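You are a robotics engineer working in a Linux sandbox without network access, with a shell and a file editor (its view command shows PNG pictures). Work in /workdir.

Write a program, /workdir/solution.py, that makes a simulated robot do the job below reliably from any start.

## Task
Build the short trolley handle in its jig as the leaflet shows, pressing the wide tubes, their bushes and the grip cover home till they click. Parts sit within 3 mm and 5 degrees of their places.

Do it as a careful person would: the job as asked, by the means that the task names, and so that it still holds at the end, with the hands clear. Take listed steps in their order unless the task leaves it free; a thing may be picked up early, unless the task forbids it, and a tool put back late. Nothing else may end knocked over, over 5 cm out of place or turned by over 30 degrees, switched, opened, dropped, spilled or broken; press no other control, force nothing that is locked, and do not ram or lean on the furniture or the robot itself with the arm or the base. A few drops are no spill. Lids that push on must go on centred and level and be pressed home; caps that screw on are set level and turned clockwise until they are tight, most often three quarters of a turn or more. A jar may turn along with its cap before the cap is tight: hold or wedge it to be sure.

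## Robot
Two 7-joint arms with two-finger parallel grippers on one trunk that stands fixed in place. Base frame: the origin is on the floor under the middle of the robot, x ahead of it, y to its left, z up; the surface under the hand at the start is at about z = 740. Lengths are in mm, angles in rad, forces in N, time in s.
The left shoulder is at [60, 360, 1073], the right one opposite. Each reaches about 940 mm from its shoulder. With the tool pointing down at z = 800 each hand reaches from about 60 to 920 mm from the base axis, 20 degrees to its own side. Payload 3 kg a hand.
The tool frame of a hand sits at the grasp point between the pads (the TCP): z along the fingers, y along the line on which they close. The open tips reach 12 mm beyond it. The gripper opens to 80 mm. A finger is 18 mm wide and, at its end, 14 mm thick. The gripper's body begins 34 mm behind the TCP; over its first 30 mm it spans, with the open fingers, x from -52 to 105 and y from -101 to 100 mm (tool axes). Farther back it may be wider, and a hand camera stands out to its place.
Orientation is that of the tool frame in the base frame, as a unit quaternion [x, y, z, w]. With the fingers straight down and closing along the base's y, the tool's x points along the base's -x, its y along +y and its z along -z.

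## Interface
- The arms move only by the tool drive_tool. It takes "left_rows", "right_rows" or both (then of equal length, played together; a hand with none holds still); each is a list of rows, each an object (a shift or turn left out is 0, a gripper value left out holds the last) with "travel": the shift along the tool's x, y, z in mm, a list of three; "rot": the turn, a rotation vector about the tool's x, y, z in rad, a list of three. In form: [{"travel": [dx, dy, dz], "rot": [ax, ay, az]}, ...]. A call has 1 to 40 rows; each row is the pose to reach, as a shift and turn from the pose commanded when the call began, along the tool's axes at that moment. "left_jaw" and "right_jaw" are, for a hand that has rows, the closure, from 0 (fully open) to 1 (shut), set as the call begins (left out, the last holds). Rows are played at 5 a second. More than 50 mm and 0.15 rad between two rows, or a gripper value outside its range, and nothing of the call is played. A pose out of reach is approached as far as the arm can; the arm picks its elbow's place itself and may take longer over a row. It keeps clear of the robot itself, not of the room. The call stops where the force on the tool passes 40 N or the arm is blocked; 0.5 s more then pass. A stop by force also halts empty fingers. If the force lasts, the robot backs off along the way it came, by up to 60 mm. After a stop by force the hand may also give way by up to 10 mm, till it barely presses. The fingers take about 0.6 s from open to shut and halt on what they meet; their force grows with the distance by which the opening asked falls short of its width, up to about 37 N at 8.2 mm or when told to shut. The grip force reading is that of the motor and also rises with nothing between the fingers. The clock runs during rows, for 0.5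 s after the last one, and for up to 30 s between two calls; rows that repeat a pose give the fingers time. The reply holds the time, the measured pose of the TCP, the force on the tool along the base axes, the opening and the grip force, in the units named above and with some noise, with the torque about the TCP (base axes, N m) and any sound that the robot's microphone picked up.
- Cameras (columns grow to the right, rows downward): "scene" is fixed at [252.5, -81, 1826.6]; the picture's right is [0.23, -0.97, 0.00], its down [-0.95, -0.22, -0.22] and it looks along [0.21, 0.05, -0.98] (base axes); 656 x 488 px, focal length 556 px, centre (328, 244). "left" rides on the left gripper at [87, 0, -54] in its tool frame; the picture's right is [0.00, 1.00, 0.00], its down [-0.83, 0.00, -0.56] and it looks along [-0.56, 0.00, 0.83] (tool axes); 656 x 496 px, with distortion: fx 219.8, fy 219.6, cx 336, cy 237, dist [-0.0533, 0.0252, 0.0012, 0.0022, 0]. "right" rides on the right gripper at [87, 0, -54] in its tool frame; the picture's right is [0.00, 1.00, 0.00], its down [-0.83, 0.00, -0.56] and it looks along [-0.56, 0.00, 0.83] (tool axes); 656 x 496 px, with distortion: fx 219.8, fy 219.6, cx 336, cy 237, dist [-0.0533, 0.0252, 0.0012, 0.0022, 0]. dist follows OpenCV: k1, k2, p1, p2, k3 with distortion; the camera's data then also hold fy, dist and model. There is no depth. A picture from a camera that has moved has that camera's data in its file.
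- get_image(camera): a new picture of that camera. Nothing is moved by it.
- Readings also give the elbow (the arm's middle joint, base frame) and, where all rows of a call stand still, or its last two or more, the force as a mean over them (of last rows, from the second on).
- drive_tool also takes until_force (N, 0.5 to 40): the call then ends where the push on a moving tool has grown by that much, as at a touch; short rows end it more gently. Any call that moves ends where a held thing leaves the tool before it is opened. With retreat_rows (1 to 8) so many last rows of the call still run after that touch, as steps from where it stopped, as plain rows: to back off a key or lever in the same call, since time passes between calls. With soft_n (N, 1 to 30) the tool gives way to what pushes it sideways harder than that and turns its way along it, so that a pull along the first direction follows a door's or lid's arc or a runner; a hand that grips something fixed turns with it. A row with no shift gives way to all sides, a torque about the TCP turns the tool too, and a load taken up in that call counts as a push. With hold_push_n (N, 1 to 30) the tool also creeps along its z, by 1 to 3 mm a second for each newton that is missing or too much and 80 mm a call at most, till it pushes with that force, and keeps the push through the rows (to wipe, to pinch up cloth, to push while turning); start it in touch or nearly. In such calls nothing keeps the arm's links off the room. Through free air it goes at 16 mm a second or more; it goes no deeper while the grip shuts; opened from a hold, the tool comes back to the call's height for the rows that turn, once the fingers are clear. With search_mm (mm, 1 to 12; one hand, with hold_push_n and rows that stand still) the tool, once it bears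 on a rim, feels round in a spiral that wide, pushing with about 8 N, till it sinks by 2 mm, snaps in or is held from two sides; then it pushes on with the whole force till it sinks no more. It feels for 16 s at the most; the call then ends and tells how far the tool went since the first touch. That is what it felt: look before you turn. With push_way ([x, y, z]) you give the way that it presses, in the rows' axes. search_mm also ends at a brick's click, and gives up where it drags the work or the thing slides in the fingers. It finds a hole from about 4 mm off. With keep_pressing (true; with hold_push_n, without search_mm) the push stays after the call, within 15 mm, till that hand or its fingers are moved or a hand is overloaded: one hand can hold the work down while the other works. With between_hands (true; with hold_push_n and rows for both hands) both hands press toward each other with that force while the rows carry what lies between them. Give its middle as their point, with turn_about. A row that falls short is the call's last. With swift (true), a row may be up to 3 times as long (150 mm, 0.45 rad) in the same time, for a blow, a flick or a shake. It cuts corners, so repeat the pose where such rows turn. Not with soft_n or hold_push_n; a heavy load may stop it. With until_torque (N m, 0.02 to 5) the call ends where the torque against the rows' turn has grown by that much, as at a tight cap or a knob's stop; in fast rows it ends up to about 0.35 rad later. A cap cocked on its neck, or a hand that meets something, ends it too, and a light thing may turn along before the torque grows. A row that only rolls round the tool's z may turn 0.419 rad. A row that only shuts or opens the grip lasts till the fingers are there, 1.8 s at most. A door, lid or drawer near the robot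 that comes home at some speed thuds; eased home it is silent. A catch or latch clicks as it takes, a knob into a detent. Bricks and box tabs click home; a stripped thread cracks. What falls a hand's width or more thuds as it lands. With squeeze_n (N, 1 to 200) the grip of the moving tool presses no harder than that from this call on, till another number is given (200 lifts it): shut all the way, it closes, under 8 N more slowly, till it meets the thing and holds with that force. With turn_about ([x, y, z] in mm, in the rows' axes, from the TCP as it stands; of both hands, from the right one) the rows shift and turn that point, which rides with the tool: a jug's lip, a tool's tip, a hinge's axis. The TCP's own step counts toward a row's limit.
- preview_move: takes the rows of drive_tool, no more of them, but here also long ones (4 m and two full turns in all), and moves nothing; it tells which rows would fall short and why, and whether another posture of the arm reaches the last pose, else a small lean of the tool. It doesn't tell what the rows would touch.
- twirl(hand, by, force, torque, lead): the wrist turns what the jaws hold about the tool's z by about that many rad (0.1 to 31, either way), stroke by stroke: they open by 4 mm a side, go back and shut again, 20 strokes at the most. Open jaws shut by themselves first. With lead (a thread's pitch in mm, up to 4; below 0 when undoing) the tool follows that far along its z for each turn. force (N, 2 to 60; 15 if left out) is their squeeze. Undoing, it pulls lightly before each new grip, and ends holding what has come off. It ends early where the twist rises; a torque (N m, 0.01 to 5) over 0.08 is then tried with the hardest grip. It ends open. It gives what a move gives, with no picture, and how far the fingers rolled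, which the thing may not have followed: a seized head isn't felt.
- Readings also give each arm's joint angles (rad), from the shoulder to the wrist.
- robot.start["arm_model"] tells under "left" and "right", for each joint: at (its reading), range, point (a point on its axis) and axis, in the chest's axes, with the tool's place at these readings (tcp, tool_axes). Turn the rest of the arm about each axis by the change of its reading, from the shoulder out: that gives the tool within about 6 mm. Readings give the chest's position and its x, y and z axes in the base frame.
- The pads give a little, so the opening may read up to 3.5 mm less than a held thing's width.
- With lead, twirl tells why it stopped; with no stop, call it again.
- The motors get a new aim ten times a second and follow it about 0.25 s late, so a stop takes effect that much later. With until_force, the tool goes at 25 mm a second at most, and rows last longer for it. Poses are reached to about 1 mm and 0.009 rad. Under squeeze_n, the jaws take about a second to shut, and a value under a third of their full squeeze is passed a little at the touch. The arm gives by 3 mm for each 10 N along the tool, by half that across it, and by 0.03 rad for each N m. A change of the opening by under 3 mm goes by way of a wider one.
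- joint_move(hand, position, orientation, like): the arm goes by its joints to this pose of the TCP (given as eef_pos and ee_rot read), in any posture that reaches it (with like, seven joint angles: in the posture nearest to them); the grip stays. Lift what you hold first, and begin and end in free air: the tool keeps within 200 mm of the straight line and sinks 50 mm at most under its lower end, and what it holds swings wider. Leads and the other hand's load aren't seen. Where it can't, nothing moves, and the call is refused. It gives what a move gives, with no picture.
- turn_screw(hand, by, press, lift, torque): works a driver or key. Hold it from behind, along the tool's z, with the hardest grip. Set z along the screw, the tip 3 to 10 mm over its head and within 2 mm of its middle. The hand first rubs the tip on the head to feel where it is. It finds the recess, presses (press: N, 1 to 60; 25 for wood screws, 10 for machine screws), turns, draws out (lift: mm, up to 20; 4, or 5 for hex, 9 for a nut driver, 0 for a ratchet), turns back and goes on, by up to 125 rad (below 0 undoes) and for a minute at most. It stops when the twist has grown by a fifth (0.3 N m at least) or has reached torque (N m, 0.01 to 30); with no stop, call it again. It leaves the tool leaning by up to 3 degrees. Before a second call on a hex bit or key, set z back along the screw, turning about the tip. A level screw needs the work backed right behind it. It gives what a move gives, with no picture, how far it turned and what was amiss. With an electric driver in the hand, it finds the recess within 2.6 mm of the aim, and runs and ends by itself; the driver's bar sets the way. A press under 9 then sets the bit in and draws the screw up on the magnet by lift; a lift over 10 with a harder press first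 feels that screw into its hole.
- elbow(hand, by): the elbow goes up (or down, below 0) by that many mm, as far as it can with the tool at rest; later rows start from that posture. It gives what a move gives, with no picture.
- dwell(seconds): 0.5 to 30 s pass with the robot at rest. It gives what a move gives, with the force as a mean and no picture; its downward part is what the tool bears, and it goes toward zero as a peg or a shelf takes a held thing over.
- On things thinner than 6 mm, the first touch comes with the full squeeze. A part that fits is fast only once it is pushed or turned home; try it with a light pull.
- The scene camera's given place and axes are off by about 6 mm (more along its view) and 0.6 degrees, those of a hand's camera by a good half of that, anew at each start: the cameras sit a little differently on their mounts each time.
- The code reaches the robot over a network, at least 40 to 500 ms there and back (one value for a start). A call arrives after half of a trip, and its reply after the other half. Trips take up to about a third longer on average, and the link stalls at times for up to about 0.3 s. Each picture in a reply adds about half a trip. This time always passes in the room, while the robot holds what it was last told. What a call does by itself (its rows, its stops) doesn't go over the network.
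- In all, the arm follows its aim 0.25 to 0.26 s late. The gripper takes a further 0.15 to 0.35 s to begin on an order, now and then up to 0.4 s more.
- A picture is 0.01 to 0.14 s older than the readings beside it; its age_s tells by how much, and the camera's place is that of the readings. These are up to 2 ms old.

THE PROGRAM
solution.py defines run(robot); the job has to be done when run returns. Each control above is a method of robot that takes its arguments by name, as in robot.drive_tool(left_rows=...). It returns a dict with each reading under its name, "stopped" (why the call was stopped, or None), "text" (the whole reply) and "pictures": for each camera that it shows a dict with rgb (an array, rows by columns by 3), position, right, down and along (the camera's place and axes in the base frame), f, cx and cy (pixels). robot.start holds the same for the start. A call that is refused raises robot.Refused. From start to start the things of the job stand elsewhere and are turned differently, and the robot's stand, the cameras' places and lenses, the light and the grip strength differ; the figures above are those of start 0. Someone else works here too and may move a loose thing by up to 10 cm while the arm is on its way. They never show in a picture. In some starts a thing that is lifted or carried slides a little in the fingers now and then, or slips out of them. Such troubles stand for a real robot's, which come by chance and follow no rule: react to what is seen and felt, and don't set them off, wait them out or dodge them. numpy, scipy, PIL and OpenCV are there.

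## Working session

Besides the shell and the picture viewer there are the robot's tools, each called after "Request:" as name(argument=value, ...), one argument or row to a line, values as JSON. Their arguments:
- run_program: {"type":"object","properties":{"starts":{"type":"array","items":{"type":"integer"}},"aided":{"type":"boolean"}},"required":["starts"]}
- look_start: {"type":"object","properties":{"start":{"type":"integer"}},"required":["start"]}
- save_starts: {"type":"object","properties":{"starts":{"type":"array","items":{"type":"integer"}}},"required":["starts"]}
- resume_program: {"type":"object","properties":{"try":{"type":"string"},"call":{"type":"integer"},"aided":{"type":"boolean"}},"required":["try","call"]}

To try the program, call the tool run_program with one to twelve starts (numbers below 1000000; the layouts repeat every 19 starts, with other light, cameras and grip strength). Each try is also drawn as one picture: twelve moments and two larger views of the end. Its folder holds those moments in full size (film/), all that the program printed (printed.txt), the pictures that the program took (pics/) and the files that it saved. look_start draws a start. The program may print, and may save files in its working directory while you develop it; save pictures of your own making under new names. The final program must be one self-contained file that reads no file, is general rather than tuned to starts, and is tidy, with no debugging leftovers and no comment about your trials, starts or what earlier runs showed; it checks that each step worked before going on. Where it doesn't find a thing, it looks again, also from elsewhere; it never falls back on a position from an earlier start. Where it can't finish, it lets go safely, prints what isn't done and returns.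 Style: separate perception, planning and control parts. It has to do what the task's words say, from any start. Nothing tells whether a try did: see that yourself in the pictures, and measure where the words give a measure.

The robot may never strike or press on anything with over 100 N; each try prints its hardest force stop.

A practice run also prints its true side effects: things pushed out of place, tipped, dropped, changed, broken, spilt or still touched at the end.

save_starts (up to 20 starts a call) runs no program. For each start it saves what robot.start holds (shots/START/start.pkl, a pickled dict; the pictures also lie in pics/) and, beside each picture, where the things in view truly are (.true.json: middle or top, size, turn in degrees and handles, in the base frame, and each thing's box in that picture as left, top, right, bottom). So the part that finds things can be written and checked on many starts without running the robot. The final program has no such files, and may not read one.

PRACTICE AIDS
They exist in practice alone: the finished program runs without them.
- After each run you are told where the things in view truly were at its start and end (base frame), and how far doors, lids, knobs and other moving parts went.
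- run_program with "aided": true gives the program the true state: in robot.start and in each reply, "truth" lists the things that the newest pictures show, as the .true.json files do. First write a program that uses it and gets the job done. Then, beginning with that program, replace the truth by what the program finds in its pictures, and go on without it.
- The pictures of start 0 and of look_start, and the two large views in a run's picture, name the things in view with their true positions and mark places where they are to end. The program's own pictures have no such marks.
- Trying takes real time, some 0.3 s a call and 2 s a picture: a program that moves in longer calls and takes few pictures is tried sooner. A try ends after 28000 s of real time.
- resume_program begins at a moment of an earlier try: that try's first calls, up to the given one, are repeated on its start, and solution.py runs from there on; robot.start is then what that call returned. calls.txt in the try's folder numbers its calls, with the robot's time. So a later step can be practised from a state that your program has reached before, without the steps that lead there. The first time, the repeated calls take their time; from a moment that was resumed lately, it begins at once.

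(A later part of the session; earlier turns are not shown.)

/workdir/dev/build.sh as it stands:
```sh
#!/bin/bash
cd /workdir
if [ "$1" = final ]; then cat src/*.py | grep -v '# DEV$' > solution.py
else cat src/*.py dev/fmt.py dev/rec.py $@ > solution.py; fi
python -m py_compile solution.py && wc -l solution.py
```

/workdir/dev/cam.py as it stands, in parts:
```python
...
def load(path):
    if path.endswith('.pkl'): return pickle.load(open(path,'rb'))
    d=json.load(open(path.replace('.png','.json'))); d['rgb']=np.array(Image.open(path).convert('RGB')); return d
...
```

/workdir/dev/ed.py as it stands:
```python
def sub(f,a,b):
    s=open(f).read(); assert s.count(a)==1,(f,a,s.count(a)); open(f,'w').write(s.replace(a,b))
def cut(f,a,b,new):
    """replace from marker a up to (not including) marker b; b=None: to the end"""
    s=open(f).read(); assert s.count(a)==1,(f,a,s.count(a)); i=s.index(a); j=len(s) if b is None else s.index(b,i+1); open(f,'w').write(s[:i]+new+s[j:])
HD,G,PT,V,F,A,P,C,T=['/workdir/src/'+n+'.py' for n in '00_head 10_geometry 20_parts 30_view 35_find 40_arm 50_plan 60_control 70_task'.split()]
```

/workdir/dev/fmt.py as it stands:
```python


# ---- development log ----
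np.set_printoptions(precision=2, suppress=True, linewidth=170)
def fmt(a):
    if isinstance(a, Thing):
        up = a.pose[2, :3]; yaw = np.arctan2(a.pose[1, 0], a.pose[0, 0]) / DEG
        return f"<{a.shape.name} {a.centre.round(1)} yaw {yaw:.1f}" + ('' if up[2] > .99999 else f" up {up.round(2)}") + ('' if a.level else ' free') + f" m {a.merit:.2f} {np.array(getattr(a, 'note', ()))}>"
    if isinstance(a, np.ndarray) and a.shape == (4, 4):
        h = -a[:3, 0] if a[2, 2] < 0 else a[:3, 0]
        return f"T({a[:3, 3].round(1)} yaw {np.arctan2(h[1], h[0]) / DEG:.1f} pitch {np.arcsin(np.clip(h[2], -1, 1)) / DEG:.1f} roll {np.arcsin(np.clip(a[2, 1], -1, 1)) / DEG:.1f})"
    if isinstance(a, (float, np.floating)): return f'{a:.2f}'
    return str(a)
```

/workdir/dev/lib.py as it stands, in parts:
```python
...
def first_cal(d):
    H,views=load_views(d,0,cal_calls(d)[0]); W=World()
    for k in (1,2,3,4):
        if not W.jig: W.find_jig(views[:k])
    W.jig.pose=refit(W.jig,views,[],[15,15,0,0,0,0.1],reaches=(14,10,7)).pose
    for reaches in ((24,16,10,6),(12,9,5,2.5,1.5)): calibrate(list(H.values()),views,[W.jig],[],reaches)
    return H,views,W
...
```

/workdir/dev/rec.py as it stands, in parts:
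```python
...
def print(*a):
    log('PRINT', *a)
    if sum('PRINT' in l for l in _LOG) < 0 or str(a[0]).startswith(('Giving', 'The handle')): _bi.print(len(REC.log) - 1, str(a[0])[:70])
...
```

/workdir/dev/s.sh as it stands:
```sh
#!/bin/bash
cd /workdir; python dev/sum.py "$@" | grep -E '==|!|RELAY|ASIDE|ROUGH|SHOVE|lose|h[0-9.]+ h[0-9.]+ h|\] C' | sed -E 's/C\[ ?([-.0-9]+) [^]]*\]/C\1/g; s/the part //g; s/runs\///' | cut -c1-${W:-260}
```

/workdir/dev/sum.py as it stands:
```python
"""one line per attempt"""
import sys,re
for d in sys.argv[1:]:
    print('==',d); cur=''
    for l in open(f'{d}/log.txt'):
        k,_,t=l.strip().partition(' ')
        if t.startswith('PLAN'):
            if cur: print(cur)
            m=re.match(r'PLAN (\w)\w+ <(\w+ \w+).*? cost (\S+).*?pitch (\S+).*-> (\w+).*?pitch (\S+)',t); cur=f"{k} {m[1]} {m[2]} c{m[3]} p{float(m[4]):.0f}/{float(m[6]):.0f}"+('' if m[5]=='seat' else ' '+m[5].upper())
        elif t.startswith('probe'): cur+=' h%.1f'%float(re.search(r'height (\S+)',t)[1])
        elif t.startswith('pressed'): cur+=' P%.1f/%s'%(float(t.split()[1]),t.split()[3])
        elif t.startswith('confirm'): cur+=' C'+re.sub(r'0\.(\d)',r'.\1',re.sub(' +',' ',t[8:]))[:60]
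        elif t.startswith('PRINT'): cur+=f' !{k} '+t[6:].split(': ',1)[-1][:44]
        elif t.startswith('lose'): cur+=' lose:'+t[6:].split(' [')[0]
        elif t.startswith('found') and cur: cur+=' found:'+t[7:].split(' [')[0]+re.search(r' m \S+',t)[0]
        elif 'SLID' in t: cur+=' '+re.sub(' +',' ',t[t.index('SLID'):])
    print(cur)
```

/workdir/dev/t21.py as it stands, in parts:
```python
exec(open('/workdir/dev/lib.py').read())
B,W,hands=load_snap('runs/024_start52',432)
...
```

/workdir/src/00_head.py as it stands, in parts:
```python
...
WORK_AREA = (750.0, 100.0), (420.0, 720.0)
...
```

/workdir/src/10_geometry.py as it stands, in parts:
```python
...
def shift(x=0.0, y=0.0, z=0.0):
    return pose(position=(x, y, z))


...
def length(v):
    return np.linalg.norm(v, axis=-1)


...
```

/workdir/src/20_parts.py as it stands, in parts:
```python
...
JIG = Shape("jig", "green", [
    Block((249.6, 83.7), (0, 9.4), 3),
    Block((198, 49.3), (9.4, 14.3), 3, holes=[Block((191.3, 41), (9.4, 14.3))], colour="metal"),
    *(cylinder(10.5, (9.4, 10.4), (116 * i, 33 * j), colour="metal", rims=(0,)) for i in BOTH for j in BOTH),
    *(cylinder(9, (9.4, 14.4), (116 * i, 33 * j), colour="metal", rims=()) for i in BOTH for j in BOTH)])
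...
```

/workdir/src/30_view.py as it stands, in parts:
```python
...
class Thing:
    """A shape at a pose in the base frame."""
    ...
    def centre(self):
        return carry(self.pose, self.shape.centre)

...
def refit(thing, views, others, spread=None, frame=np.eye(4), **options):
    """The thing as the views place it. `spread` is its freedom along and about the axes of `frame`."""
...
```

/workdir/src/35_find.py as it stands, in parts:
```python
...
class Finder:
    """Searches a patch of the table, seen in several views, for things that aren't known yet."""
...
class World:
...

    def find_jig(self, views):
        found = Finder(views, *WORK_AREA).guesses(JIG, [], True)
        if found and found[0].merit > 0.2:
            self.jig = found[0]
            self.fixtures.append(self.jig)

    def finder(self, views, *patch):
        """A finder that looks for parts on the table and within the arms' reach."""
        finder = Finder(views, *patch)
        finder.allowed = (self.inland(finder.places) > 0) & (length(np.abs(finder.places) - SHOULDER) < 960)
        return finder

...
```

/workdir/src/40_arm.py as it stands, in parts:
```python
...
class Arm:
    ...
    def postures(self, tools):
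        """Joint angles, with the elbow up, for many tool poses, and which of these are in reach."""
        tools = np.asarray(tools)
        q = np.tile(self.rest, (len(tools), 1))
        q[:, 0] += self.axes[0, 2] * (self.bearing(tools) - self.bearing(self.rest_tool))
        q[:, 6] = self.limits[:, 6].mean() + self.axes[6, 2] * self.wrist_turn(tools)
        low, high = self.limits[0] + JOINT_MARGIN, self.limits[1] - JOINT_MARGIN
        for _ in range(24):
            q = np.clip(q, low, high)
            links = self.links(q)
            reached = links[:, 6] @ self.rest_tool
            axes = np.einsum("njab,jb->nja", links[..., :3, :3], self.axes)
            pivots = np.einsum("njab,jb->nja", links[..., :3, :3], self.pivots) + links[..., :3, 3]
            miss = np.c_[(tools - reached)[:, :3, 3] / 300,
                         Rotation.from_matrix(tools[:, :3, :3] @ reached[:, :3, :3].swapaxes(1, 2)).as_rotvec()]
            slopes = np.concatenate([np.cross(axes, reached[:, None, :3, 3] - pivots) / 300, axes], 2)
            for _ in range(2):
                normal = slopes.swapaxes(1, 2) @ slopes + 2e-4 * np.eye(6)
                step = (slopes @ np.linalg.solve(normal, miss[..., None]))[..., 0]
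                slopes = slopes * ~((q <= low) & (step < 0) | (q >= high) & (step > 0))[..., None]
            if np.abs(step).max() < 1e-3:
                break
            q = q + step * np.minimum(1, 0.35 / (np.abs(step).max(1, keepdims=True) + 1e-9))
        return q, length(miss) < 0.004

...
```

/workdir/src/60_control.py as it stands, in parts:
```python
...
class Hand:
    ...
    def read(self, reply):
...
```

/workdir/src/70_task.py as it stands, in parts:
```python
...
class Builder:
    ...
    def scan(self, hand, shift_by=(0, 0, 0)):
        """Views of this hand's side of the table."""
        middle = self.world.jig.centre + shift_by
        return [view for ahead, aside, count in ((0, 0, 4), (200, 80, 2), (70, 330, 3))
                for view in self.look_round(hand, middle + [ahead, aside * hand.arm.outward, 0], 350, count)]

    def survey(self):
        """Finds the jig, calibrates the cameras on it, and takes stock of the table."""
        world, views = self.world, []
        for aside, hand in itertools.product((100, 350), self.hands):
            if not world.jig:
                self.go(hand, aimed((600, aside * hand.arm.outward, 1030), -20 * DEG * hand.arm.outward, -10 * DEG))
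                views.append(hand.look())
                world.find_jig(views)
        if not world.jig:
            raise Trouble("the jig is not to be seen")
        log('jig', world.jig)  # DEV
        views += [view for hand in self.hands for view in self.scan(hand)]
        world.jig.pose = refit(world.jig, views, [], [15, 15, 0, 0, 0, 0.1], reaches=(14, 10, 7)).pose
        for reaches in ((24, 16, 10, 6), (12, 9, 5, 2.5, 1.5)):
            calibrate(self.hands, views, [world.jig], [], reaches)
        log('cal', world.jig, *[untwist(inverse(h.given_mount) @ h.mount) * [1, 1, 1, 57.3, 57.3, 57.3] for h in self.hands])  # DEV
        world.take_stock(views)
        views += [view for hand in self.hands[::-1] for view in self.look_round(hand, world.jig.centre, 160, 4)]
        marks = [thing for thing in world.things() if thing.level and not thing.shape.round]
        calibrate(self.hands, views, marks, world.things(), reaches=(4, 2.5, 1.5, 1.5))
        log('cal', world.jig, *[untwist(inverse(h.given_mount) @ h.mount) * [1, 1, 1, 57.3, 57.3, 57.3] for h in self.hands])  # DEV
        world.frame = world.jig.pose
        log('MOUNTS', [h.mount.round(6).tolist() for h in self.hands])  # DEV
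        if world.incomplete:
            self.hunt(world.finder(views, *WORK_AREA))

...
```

```bash
cd /workdir && python - <<'E'
exec(open('dev/ed.py').read())
cut(F,'    def find_jig(self, views):','    def finder(self','''    def find_jig(self, views):
        """Finds the jig. The ends of its rim and its plate look alike, so places to either side are tried too."""
        found = Finder(views, *WORK_AREA).guesses(JIG, [], True)
        if found and found[0].merit > 0.2:
            guesses = (Thing(JIG, found[0].pose @ shift(x)) for x in (0, 24, -24))
            self.jig = max((refit(guess, views, [], [15, 15, 0, 0, 0, 0.1], reaches=(14, 10, 7)) for guess in guesses),
                           key=plausibility)
            self.fixtures = [self.jig]

''')
sub(T,'''        views += [view for hand in self.hands for view in self.scan(hand)]
        world.jig.pose = refit(world.jig, views, [], [15, 15, 0, 0, 0, 0.1], reaches=(14, 10, 7)).pose
''','''        for _ in range(2):
            supposed = world.jig.centre
            views += [view for hand in self.hands for view in self.scan(hand)]
            world.find_jig(views)
            if length(world.jig.centre - supposed) < 100:
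                break
''')
sub('dev/lib.py','''    W.jig.pose=refit(W.jig,views,[],[15,15,0,0,0,0.1],reaches=(14,10,7)).pose
''','''    W.find_jig(views)
''')
E
cat > /tmp/d.py <<'E'
exec(open('/workdir/dev/lib.py').read())
for d in sys.argv[1:]:
    H,views,W=first_cal(d); print((W.jig.centre[:2]-pickle.load(open('/workdir/keep/cal0.pkl','rb'))[int(d.split('start')[1])%19][1][:2,3]).round(1),round(W.jig.merit,2),end=' ')
E
python /tmp/d.py runs/023* runs/022* > /tmp/a & python /tmp/d.py runs/024* runs/025_start10{1,3,4,7}; wait; cat /tmp/a; dev/build.sh; rm -rf keep/src_026; cp -r src keep/src_026
```

```text
[-0.1 -0.4] 0.56 [ 0.2 -0.3] 0.55 [-0.3 -1. ] 0.57 [-0.1 -0.1] 0.57 [-0.2 -0.2] 0.58 [ 0.  -0.3] 0.64 [-0.3  0.1] 0.54 [-0.3 -0.1] 0.5 [-0.3 -0.5] 0.56 [-0.5  0.6] 0.43 [0.2 0. ] 0.6 [-0.2  0.1] 0.57 [-0.4 -0.7] 0.51 [-0.3 -0.1] 0.57 [-0.1 -0.9] 0.54 [-0.3 -0.2] 0.56 [ 0.  -0.4] 0.61 [-0.2 -0.3] 0.54 [ 0.2 -0.4] 0.61 [-0.3 -0.6] 0.41 2372 solution.py
```

Request:
run_program(
  starts=[100,102,105,106,109],
  aided=true,
)

```text
start 100: the program ran to its end; ended at 866 s after 460 calls; force stops 0; side effects: none; picture: runs/027_start100/film.png
truly, at the start (base frame, mm): foot bracket middle [466.0, 191.0, 757.0], turned -99.0 degrees; top bezel middle [558.0, 299.0, 746.0], turned -89.0 degrees; grip shell middle [619.0, 244.0, 762.0], turned -94.0 degrees; button bar middle [564.0, -135.0, 750.0], turned 173.0 degrees; narrow tube middle [647.0, -273.0, 808.0], turned -92.0 degrees; push rod middle [645.0, -332.0, 800.0], turned -92.0 degrees; return spring middle [790.0, -262.0, 751.0], turned 150.0 degrees; narrow tube middle [707.0, -275.0, 808.0], turned -92.0 degrees; push rod middle [705.0, -335.0, 800.0], turned -92.0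 degrees; return spring middle [529.0, -263.0, 751.0], turned -56.0 degrees; grip cover middle [804.0, 302.0, 749.0], turned 29.0 degrees; wide tube middle [441.0, -292.0, 780.0], turned 39.0 degrees; guide bush middle [463.0, -217.0, 751.0], turned -109.0 degrees; wide tube middle [786.0, -356.0, 780.0], turned -6.0 degrees; guide bush middle [611.0, -420.0, 751.0], turned -54.0 degrees; spring stand middle [545.0, -352.0, 748.0], turned -90.0 degrees
truly, at the end (base frame, mm): foot bracket middle [585.0, 0.0, 767.0], turned -90.0 degrees; top bezel middle [586.0, 0.0, 854.0], turned -90.0 degrees; grip shell middle [586.0, 0.0, 896.0], turned -90.0 degrees; button bar middle [585.0, 0.0, 922.0], turned 90.0 degrees; narrow tube middle [585.0, -70.0, 826.0], turned -90.0 degrees; narrow tube middle [586.0, 70.0, 826.0], turned -90.0 degrees; grip cover middle [586.0, 0.0, 914.0], turned -90.0 degrees; wide tube middle [585.0, -70.0, 806.0], turned 90.0 degrees; guide bush middle [585.0, 70.0, 849.0], turned -90.0 degrees; wide tube middle [585.0, 70.0, 806.0], turned 90.0 degrees; guide bush middle [585.0, -70.0, 849.0], turned -90.0 degrees
460 The handle is built.
461 calls, real 670 s, robot 505 s, cpu 93 s, 499 MB

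start 102: the program ran to its end; ended at 1041 s after 454 calls; force stops 0; side effects: none; picture: runs/027_start102/film.png
truly, at the start (base frame, mm): foot bracket middle [514.0, 402.0, 757.0], turned -87.0 degrees; top bezel middle [590.0, 443.0, 746.0], turned 83.0 degrees; grip shell middle [667.0, 355.0, 762.0], turned -89.0 degrees; button bar middle [516.0, -85.0, 750.0], turned 94.0 degrees; narrow tube middle [713.0, -146.0, 808.0], turned -72.0 degrees; push rod middle [731.0, -203.0, 800.0], turned -72.0 degrees; return spring middle [535.0, -207.0, 751.0], turned 10.0 degrees; narrow tube middle [770.0, -128.0, 808.0], turned -72.0 degrees; push rod middle [788.0, -185.0, 800.0], turned -72.0 degrees; return spring middle [551.0, 26.0, 751.0], turned -168.0 degrees; grip cover middle [857.0, 269.0, 749.0], turned 30.0 degrees; wide tube middle [600.0, -106.0, 780.0], turned -90.0 degrees; guide bush middle [486.0, 66.0, 751.0], turned 47.0 degrees; wide tube middle [529.0, 126.0, 750.0], turned 83.0 degrees; guide bush middle [610.0, -366.0, 751.0], turned -116.0 degrees; spring stand middle [595.0, -252.0, 748.0], turned -90.0 degrees
truly, at the end (base frame, mm): foot bracket middle [636.0, 100.0, 767.0], turned -90.0 degrees; top bezel middle [636.0, 100.0, 854.0], turned 90.0 degrees; grip shell middle [636.0, 99.0, 896.0], turned -90.0 degrees; button bar middle [636.0, 99.0, 922.0], turned 90.0 degrees; grip cover middle [636.0, 99.0, 914.0], turned -90.0 degrees; wide tube middle [635.0, 30.0, 806.0], turned -90.0 degrees; wide tube middle [636.0, 170.0, 806.0], turned -90.0 degrees
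454 The handle is built.
455 calls, real 763 s, robot 582 s, cpu 110 s, 644 MB

start 105: the program ran to its end; ended at 1007 s after 493 calls; force stops 0; side effects: none; picture: runs/027_start105/film.png
truly, at the start (base frame, mm): foot bracket middle [637.0, 455.0, 757.0], turned -19.0 degrees; top bezel middle [504.0, 90.0, 746.0], turned 92.0 degrees; grip shell middle [674.0, 283.0, 762.0], turned 102.0 degrees; button bar middle [443.0, 109.0, 750.0], turned 78.0 degrees; narrow tube middle [661.0, -233.0, 808.0], turned -91.0 degrees; push rod middle [660.0, -293.0, 800.0], turned -91.0 degrees; return spring middle [815.0, -275.0, 751.0], turned -73.0 degrees; narrow tube middle [721.0, -234.0, 808.0], turned -91.0 degrees; push rod middle [720.0, -294.0, 800.0], turned -91.0 degrees; return spring middle [525.0, -454.0, 751.0], turned 22.0 degrees; grip cover middle [768.0, 286.0, 749.0], turned -94.0 degrees; wide tube middle [677.0, -23.0, 780.0], turned -93.0 degrees; guide bush middle [748.0, 142.0, 751.0], turned -88.0 degrees; wide tube middle [704.0, 79.0, 780.0], turned -52.0 degrees; guide bush middle [752.0, -66.0, 751.0], turned 119.0 degrees; spring stand middle [545.0, -302.0, 748.0], turned -90.0 degrees
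truly, at the end (base frame, mm): foot bracket middle [585.0, 50.0, 767.0], turned -90.0 degrees; top bezel middle [585.0, 49.0, 854.0], turned 90.0 degrees; grip shell middle [585.0, 50.0, 896.0], turned 90.0 degrees; button bar middle [585.0, 50.0, 922.0], turned 90.0 degrees; grip cover middle [585.0, 50.0, 914.0], turned -89.0 degrees; wide tube middle [585.0, 120.0, 806.0], turned 90.0 degrees; guide bush middle [585.0, 120.0, 849.0], turned -90.0 degrees; wide tube middle [585.0, -20.0, 806.0], turned -90.0 degrees; guide bush middle [585.0, -20.0, 849.0], turned 90.0 degrees
493 The handle is built.
494 calls, real 732 s, robot 564 s, cpu 106 s, 657 MB

start 106: the program ran to its end; ended at 1042 s after 545 calls; force stops 0; side effects: none; picture: runs/027_start106/film.png
truly, at the start (base frame, mm): foot bracket middle [495.0, 427.0, 757.0], turned -91.0 degrees; top bezel middle [580.0, 436.0, 746.0], turned -83.0 degrees; grip shell middle [692.0, 502.0, 762.0], turned -77.0 degrees; button bar middle [517.0, 112.0, 750.0], turned 71.0 degrees; narrow tube middle [705.0, -84.0, 808.0], turned -97.0 degrees; push rod middle [698.0, -144.0, 800.0], turned -97.0 degrees; return spring middle [604.0, -232.0, 751.0], turned -43.0 degrees; narrow tube middle [765.0, -92.0, 808.0], turned -97.0 degrees; push rod middle [757.0, -151.0, 800.0], turned -97.0 degrees; return spring middle [704.0, 116.0, 751.0], turned 24.0 degrees; grip cover middle [760.0, 295.0, 749.0], turned -126.0 degrees; wide tube middle [838.0, -107.0, 780.0], turned -177.0 degrees; guide bush middle [726.0, -277.0, 751.0], turned 57.0 degrees; wide tube middle [885.0, -40.0, 780.0], turned -164.0 degrees; guide bush middle [754.0, 157.0, 751.0], turned 126.0 degrees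; spring stand middle [595.0, -152.0, 748.0], turned -90.0 degrees
truly, at the end (base frame, mm): foot bracket middle [635.0, 200.0, 767.0], turned -90.0 degrees; top bezel middle [635.0, 199.0, 854.0], turned -90.0 degrees; grip shell middle [635.0, 200.0, 896.0], turned -90.0 degrees; button bar middle [635.0, 199.0, 922.0], turned 90.0 degrees; narrow tube middle [635.0, 129.0, 826.0], turned -90.0 degrees; narrow tube middle [636.0, 270.0, 826.0], turned -90.0 degrees; grip cover middle [635.0, 200.0, 914.0], turned -90.0 degrees; wide tube middle [635.0, 270.0, 806.0], turned -90.0 degrees; guide bush middle [635.0, 270.0, 849.0], turned -90.0 degrees; wide tube middle [635.0, 130.0, 806.0], turned -90.0 degrees; guide bush middle [635.0, 130.0, 849.0], turned 90.0 degrees
545 The handle is built.
546 calls, real 840 s, robot 630 s, cpu 131 s, 543 MB

start 109: the program ran to its end; ended at 1165 s after 591 calls; force stops 0; side effects: none; picture: runs/027_start109/film.png
truly, at the start (base frame, mm): foot bracket middle [409.0, 374.0, 757.0], turned -98.0 degrees; top bezel middle [508.0, 340.0, 746.0], turned -90.0 degrees; grip shell middle [636.0, 345.0, 762.0], turned -91.0 degrees; button bar middle [495.0, -191.0, 750.0], turned -8.0 degrees; narrow tube middle [624.0, -193.0, 808.0], turned -90.0 degrees; push rod middle [624.0, -253.0, 800.0], turned -90.0 degrees; return spring middle [431.0, -466.0, 751.0], turned -81.0 degrees; narrow tube middle [684.0, -193.0, 808.0], turned -90.0 degrees; push rod middle [684.0, -253.0, 800.0], turned -90.0 degrees; return spring middle [510.0, -440.0, 751.0], turned 0.0 degrees; grip cover middle [709.0, 193.0, 749.0], turned -97.0 degrees; wide tube middle [644.0, -340.0, 755.0], turned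 166.0 degrees; guide bush middle [570.0, -341.0, 751.0], turned -156.0 degrees; wide tube middle [658.0, 15.0, 780.0], turned 30.0 degrees; guide bush middle [675.0, -355.0, 751.0], turned 171.0 degrees; leaflet middle [880.0, -30.0, 873.0], turned -86.0 degrees
truly, at the end (base frame, mm): foot bracket middle [535.0, 50.0, 767.0], turned -90.0 degrees; top bezel middle [535.0, 50.0, 854.0], turned -90.0 degrees; grip shell middle [535.0, 50.0, 896.0], turned -90.0 degrees; button bar middle [536.0, 49.0, 922.0], turned -90.0 degrees; narrow tube middle [535.0, 120.0, 826.0], turned -90.0 degrees; grip cover middle [535.0, 50.0, 914.0], turned -90.0 degrees; wide tube middle [535.0, 120.0, 806.0], turned -89.0 degrees; guide bush middle [535.0, 120.0, 849.0], turned -90.0 degrees; wide tube middle [535.0, -20.0, 806.0], turned 90.0 degrees; guide bush middle [535.0, -20.0, 849.0], turned 90.0 degrees
591 The handle is built.
592 calls, real 888 s, robot 694 s, cpu 123 s, 523 MB
```

```bash
cd /workdir; bash dev/s.sh runs/027*
```

```text
== 027_start100
58 l button bar c2.85 p-0/-0 ASIDE found:button bar m 0.72
159 r guide bush c0.51 p-0/-0 h7.2 h7.3 h0.5 P0.5/1 C.69
437 l grip cover c0.31 p-0/-0 h0.2 P-0.7/1 C.68 !460 The handle is built.
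== 027_start102
430 l grip cover c6.73 p-0/-0 h0.2 P0.2/1 C.79 !454 The handle is built.
== 027_start105
58 l top bezel c6.63 p-6/-6 ASIDE found:top bezel m 0.77
468 l grip cover c7.21 p24/24 h1.1 P-0.5/1 C.86 !493 The handle is built.
== 027_start106
58 l return spring c0.39 p-0/-0 ASIDE found:return spring m 0.66
141 r wide tube c5.58 p-6/86 RELAY
337 l return spring c1.96 p-0/-0 !351 slipped out of the fingers found:return spring m 0.61
370 l return spring c1.96 p-0/-0 lose:return spring !380 is not where it was found:return spring m 0.63
520 l grip cover c0.38 p6/6 h0.3 P-0.6/1 C.86 !545 The handle is built.
== 027_start109
126 r wide tube c9.96 p-42/45 h15.9 h15.7 h15.7 h17.4 h14.8 h0.8 P-0.2/1 C.84
383 r push rod c1.71 p-24/-24 !399 slipped out of the fingers found:push rod m 0.88
416 r push rod c1.71 p-24/-24 !430 slipped out of the fingers found:push rod m 0.86
471 r push rod c3.12 p-6/57 RELAY SLID [ 0.5 -0.3 2.4]
533 l grip cover c2.63 p6/6 !549 slipped out of the fingers found:grip cover m 0.77
565 l grip cover c2.93 p6/6 h1.4 P0.5/1 C.85 !591 The handle is built.
```

Request:
run_program(
  starts=[110,111,112,113,114],
  aided=true,
)

```text
start 110: the program ran to its end; ended at 975 s after 465 calls; force stops 0; side effects: none; picture: runs/028_start110/film.png
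truly, at the start (base frame, mm): foot bracket middle [478.0, 392.0, 757.0], turned -90.0 degrees; top bezel middle [556.0, 396.0, 746.0], turned -104.0 degrees; grip shell middle [461.0, 166.0, 762.0], turned 100.0 degrees; button bar middle [455.0, -299.0, 750.0], turned 59.0 degrees; narrow tube middle [614.0, -162.0, 808.0], turned -87.0 degrees; push rod middle [616.0, -222.0, 800.0], turned -87.0 degrees; return spring middle [506.0, -20.0, 751.0], turned -108.0 degrees; narrow tube middle [674.0, -159.0, 808.0], turned -87.0 degrees; push rod middle [676.0, -219.0, 800.0], turned -87.0 degrees; return spring middle [678.0, -2.0, 751.0], turned -141.0 degrees; grip cover middle [726.0, 277.0, 749.0], turned -124.0 degrees; wide tube middle [536.0, -172.0, 780.0], turned -180.0 degrees; guide bush middle [464.0, 3.0, 751.0], turned 101.0 degrees; wide tube middle [775.0, -116.0, 780.0], turned -140.0 degrees; guide bush middle [676.0, 112.0, 751.0], turned 24.0 degrees; spring stand middle [545.0, -252.0, 748.0], turned -90.0 degrees
truly, at the end (base frame, mm): foot bracket middle [585.0, 100.0, 767.0], turned -90.0 degrees; top bezel middle [585.0, 100.0, 854.0], turned -89.0 degrees; grip shell middle [585.0, 100.0, 896.0], turned 90.0 degrees; button bar middle [586.0, 100.0, 922.0], turned 90.0 degrees; narrow tube middle [585.0, 30.0, 826.0], turned -90.0 degrees; narrow tube middle [585.0, 170.0, 826.0], turned -90.0 degrees; grip cover middle [585.0, 100.0, 914.0], turned -89.0 degrees; wide tube middle [585.0, 30.0, 806.0], turned -90.0 degrees; guide bush middle [585.0, 170.0, 849.0], turned 91.0 degrees; wide tube middle [585.0, 170.0, 806.0], turned 90.0 degrees; guide bush middle [585.0, 30.0, 849.0], turned 90.0 degrees
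465 The handle is built.
466 calls, real 845 s, robot 616 s, cpu 140 s, 502 MB

start 111: the program ran to its end; ended at 883 s after 453 calls; force stops 0; side effects: none; picture: runs/028_start111/film.png
truly, at the start (base frame, mm): foot bracket middle [626.0, 118.0, 757.0], turned -126.0 degrees; top bezel middle [629.0, 332.0, 746.0], turned -80.0 degrees; grip shell middle [720.0, 329.0, 762.0], turned -90.0 degrees; button bar middle [634.0, -196.0, 750.0], turned -78.0 degrees; narrow tube middle [786.0, -196.0, 808.0], turned -98.0 degrees; push rod middle [778.0, -255.0, 800.0], turned -98.0 degrees; return spring middle [698.0, -211.0, 751.0], turned 79.0 degrees; narrow tube middle [846.0, -204.0, 808.0], turned -98.0 degrees; push rod middle [837.0, -264.0, 800.0], turned -98.0 degrees; return spring middle [907.0, -326.0, 751.0], turned -173.0 degrees; grip cover middle [855.0, 352.0, 749.0], turned -162.0 degrees; wide tube middle [892.0, 100.0, 780.0], turned 164.0 degrees; guide bush middle [613.0, -29.0, 751.0], turned 23.0 degrees; wide tube middle [582.0, -82.0, 780.0], turned -107.0 degrees; guide bush middle [637.0, -393.0, 751.0], turned -106.0 degrees; spring stand middle [695.0, -302.0, 748.0], turned -90.0 degrees
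truly, at the end (base frame, mm): foot bracket middle [736.0, 50.0, 767.0], turned -90.0 degrees; top bezel middle [735.0, 50.0, 854.0], turned -90.0 degrees; grip shell middle [736.0, 50.0, 896.0], turned -90.0 degrees; button bar middle [736.0, 49.0, 922.0], turned -90.0 degrees; narrow tube middle [735.0, -20.0, 826.0], turned -90.0 degrees; narrow tube middle [736.0, 120.0, 826.0], turned -90.0 degrees; grip cover middle [736.0, 50.0, 914.0], turned 90.0 degrees; wide tube middle [736.0, 120.0, 806.0], turned 90.0 degrees; guide bush middle [736.0, 120.0, 849.0], turned -90.0 degrees; wide tube middle [735.0, -20.0, 806.0], turned -90.0 degrees; guide bush middle [735.0, -20.0, 849.0], turned -90.0 degrees
453 The handle is built.
454 calls, real 741 s, robot 568 s, cpu 102 s, 554 MB

start 112: the program ran to its end; ended at 1109 s after 612 calls; force stops 0; side effects: none; picture: runs/028_start112/film.png
truly, at the start (base frame, mm): foot bracket middle [466.0, 335.0, 757.0], turned -79.0 degrees; top bezel middle [542.0, 325.0, 746.0], turned -92.0 degrees; grip shell middle [622.0, 364.0, 762.0], turned -85.0 degrees; button bar middle [508.0, -175.0, 750.0], turned -48.0 degrees; narrow tube middle [639.0, -228.0, 808.0], turned -90.0 degrees; push rod middle [638.0, -288.0, 800.0], turned -90.0 degrees; return spring middle [584.0, -283.0, 751.0], turned -55.0 degrees; narrow tube middle [699.0, -228.0, 808.0], turned -90.0 degrees; push rod middle [698.0, -288.0, 800.0], turned -90.0 degrees; return spring middle [445.0, -349.0, 751.0], turned -120.0 degrees; grip cover middle [702.0, 211.0, 749.0], turned 90.0 degrees; wide tube middle [771.0, 94.0, 780.0], turned -81.0 degrees; guide bush middle [684.0, 48.0, 751.0], turned -175.0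 degrees; wide tube middle [482.0, 179.0, 780.0], turned 60.0 degrees; guide bush middle [717.0, -24.0, 751.0], turned -58.0 degrees; spring stand middle [545.0, -302.0, 748.0], turned -90.0 degrees
truly, at the end (base frame, mm): foot bracket middle [585.0, 50.0, 767.0], turned -90.0 degrees; top bezel middle [586.0, 50.0, 854.0], turned -90.0 degrees; grip shell middle [586.0, 51.0, 896.0], turned -90.0 degrees; button bar middle [586.0, 51.0, 922.0], turned -90.0 degrees; narrow tube middle [586.0, -20.0, 826.0], turned -90.0 degrees; narrow tube middle [585.0, 120.0, 826.0], turned -90.0 degrees; grip cover middle [586.0, 51.0, 914.0], turned 90.0 degrees; wide tube middle [585.0, -20.0, 806.0], turned -90.0 degrees; guide bush middle [585.0, 120.0, 849.0], turned -90.0 degrees; wide tube middle [585.0, 120.0, 806.0], turned 90.0 degrees; guide bush middle [585.0, -20.0, 849.0], turned -90.0 degrees
612 The handle is built.
613 calls, real 979 s, robot 739 s, cpu 155 s, 656 MB

start 113: the program ran to its end; ended at 1144 s after 608 calls; force stops 1, the hardest at 40 N; side effects: none; picture: runs/028_start113/film.png
truly, at the start (base frame, mm): foot bracket middle [451.0, 314.0, 757.0], turned -93.0 degrees; top bezel middle [552.0, 440.0, 746.0], turned -87.0 degrees; grip shell middle [623.0, 356.0, 762.0], turned -84.0 degrees; button bar middle [473.0, 46.0, 750.0], turned 42.0 degrees; narrow tube middle [628.0, -185.0, 808.0], turned -94.0 degrees; push rod middle [624.0, -244.0, 800.0], turned -94.0 degrees; return spring middle [652.0, -23.0, 751.0], turned -73.0 degrees; narrow tube middle [688.0, -189.0, 808.0], turned -94.0 degrees; push rod middle [684.0, -249.0, 800.0], turned -94.0 degrees; return spring middle [697.0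, -19.0, 751.0], turned -6.0 degrees; grip cover middle [705.0, 356.0, 749.0], turned -92.0 degrees; wide tube middle [660.0, -369.0, 780.0], turned -136.0 degrees; guide bush middle [670.0, 155.0, 751.0], turned 11.0 degrees; wide tube middle [787.0, -147.0, 780.0], turned 27.0 degrees; guide bush middle [442.0, -191.0, 751.0], turned -10.0 degrees; tube stand middle [659.0, -183.0, 755.0], turned -94.0 degrees
truly, at the end (base frame, mm): foot bracket middle [586.0, 100.0, 767.0], turned -90.0 degrees; top bezel middle [586.0, 100.0, 854.0], turned -90.0 degrees; grip shell middle [586.0, 100.0, 896.0], turned 90.0 degrees; button bar middle [586.0, 100.0, 922.0], turned 90.0 degrees; narrow tube middle [585.0, 30.0, 826.0], turned -90.0 degrees; narrow tube middle [586.0, 170.0, 826.0], turned -90.0 degrees; grip cover middle [586.0, 100.0, 914.0], turned -90.0 degrees; wide tube middle [586.0, 30.0, 806.0], turned -90.0 degrees; guide bush middle [586.0, 30.0, 849.0], turned 90.0 degrees; wide tube middle [586.0, 170.0, 806.0], turned -90.0 degrees; guide bush middle [586.0, 170.0, 849.0], turned 90.0 degrees
608 The handle is built.
609 calls, real 1005 s, robot 756 s, cpu 166 s, 503 MB

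start 114: the program ran to its end; ended at 922 s after 484 calls; force stops 0; side effects: none; picture: runs/028_start114/film.png
truly, at the start (base frame, mm): foot bracket middle [419.0, 268.0, 757.0], turned -96.0 degrees; top bezel middle [505.0, 308.0, 746.0], turned -88.0 degrees; grip shell middle [577.0, 226.0, 762.0], turned 88.0 degrees; button bar middle [444.0, -226.0, 750.0], turned 174.0 degrees; narrow tube middle [576.0, -276.0, 808.0], turned -88.0 degrees; push rod middle [579.0, -336.0, 800.0], turned -88.0 degrees; return spring middle [460.0, -271.0, 751.0], turned 56.0 degrees; narrow tube middle [636.0, -274.0, 808.0], turned -88.0 degrees; push rod middle [639.0, -334.0, 800.0], turned -88.0 degrees; return spring middle [786.0, -329.0, 751.0], turned -7.0 degrees; grip cover middle [677.0, 150.0, 749.0], turned 68.0 degrees; wide tube middle [627.0, -130.0, 780.0], turned -136.0 degrees; guide bush middle [414.0, -67.0, 751.0], turned 110.0 degrees; wide tube middle [712.0, -20.0, 780.0], turned 39.0 degrees; guide bush middle [734.0, -306.0, 751.0], turned 178.0 degrees; tube stand middle [606.0, -271.0, 755.0], turned -88.0 degrees
truly, at the end (base frame, mm): foot bracket middle [535.0, 0.0, 767.0], turned -90.0 degrees; top bezel middle [535.0, 1.0, 854.0], turned -90.0 degrees; grip shell middle [535.0, 0.0, 896.0], turned 90.0 degrees; button bar middle [536.0, 0.0, 922.0], turned -90.0 degrees; narrow tube middle [535.0, -69.0, 826.0], turned -90.0 degrees; narrow tube middle [535.0, 71.0, 826.0], turned -90.0 degrees; grip cover middle [535.0, 0.0, 914.0], turned 90.0 degrees; wide tube middle [535.0, 70.0, 806.0], turned 90.0 degrees; guide bush middle [535.0, 70.0, 849.0], turned 90.0 degrees; wide tube middle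 [535.0, -70.0, 806.0], turned 90.0 degrees; guide bush middle [535.0, -70.0, 849.0], turned 90.0 degrees
484 The handle is built.
485 calls, real 836 s, robot 610 s, cpu 136 s, 533 MB
```

```bash
cd /workdir; bash dev/s.sh runs/028*
```

```text
== 028_start110
58 l foot bracket c2.50 p-0/-0 lose:foot bracket !64 is not where it was found:foot bracket m 0.81
439 l grip cover c0.11 p-0/-0 h0.7 P-0.5/1 C.64 !465 The handle is built.
== 028_start111
156 l guide bush c0.51 p-0/-0 h6.9 h7.0 h7.1 h6.4 h0.3 P0.4/1 C.72
429 l grip cover c0.34 p6/6 h1.1 P-0.1/1 C.84 !453 The handle is built.
== 028_start112
218 r narrow tube c1.04 p0/-0 !233 slipped out of the fingers found:narrow tube m 0.66
249 r narrow tube c4.86 p0/42 RELAY
361 r return spring c3.53 p-13/-13 !373 slipped out of the fingers found:return spring m 0.54
436 r push rod c2.17 p24/24 !450 slipped out of the fingers found:push rod m 0.87
585 l grip cover c0.29 p6/6 h0.5 P-0.7/1 C.87 !612 The handle is built.
== 028_start113
155 l guide bush c0.79 p-0/-0 lose:guide bush !161 is not where it was found:guide bush m 0.78
178 l guide bush c1.16 p-0/-0 h7.1 h7.1 h7.3 h7.2 h0.5 P0.2/1 C.75
283 l top bezel c2.39 p-0/-0 !297 slipped out of the fingers found:top bezel m 0.78
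338 l grip shell c0.37 p-0/-0 !353 slipped out of the fingers found:grip shell m 0.71
369 l grip shell c7.27 p0/-4 RELAY
454 r push rod c1.92 p-24/-24 SLID [-7.4 18.6 -0. ] !469 has slid in the fingers
524 l grip cover c0.31 p6/6 !537 slipped out of the fingers found:grip cover m 0.74
553 l grip cover c0.31 p6/6 !567 slipped out of the fingers found:grip cover m 0.75
583 l grip cover c0.31 p6/6 h0.7 P-0.3/1 C.87 !608 The handle is built.
== 028_start114
57 r foot bracket c2.59 p-0/-0 lose:foot bracket !67 is not where it was found:foot bracket m 0.81
185 l guide bush c0.77 p-0/-0 SLID [-0. 13.7 0. ] !201 has slid in the fingers
201 l guide bush c0.03 p-0/-0 ASIDE found:guide bush m 0.75
461 l grip cover c0.56 p-0/-0 h0.5 P-0.3/1 C.84 !484 The handle is built.
```

```bash
cd /workdir; ls runs | tail -15; cat dev/build.sh; wc -l src/*; cat runs/028_start113/printed.txt | tail -30
```

```text
025_start105
025_start106
025_start107
025_start108
025_start109
027_start100
027_start102
027_start105
027_start106
027_start109
028_start110
028_start111
028_start112
028_start113
028_start114
#!/bin/bash
cd /workdir
if [ "$1" = final ]; then cat src/*.py | grep -v '# DEV$' > solution.py
else cat src/*.py dev/fmt.py dev/rec.py $@ > solution.py; fi
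python -m py_compile solution.py && wc -l solution.py
    37 src/00_head.py
   241 src/10_geometry.py
   112 src/20_parts.py
   314 src/30_view.py
   445 src/35_find.py
   109 src/40_arm.py
   519 src/50_plan.py
   146 src/60_control.py
   386 src/70_task.py
  2309 total
608 The handle is built.
609 calls, real 1005 s, robot 756 s, cpu 166 s, 503 MB
```

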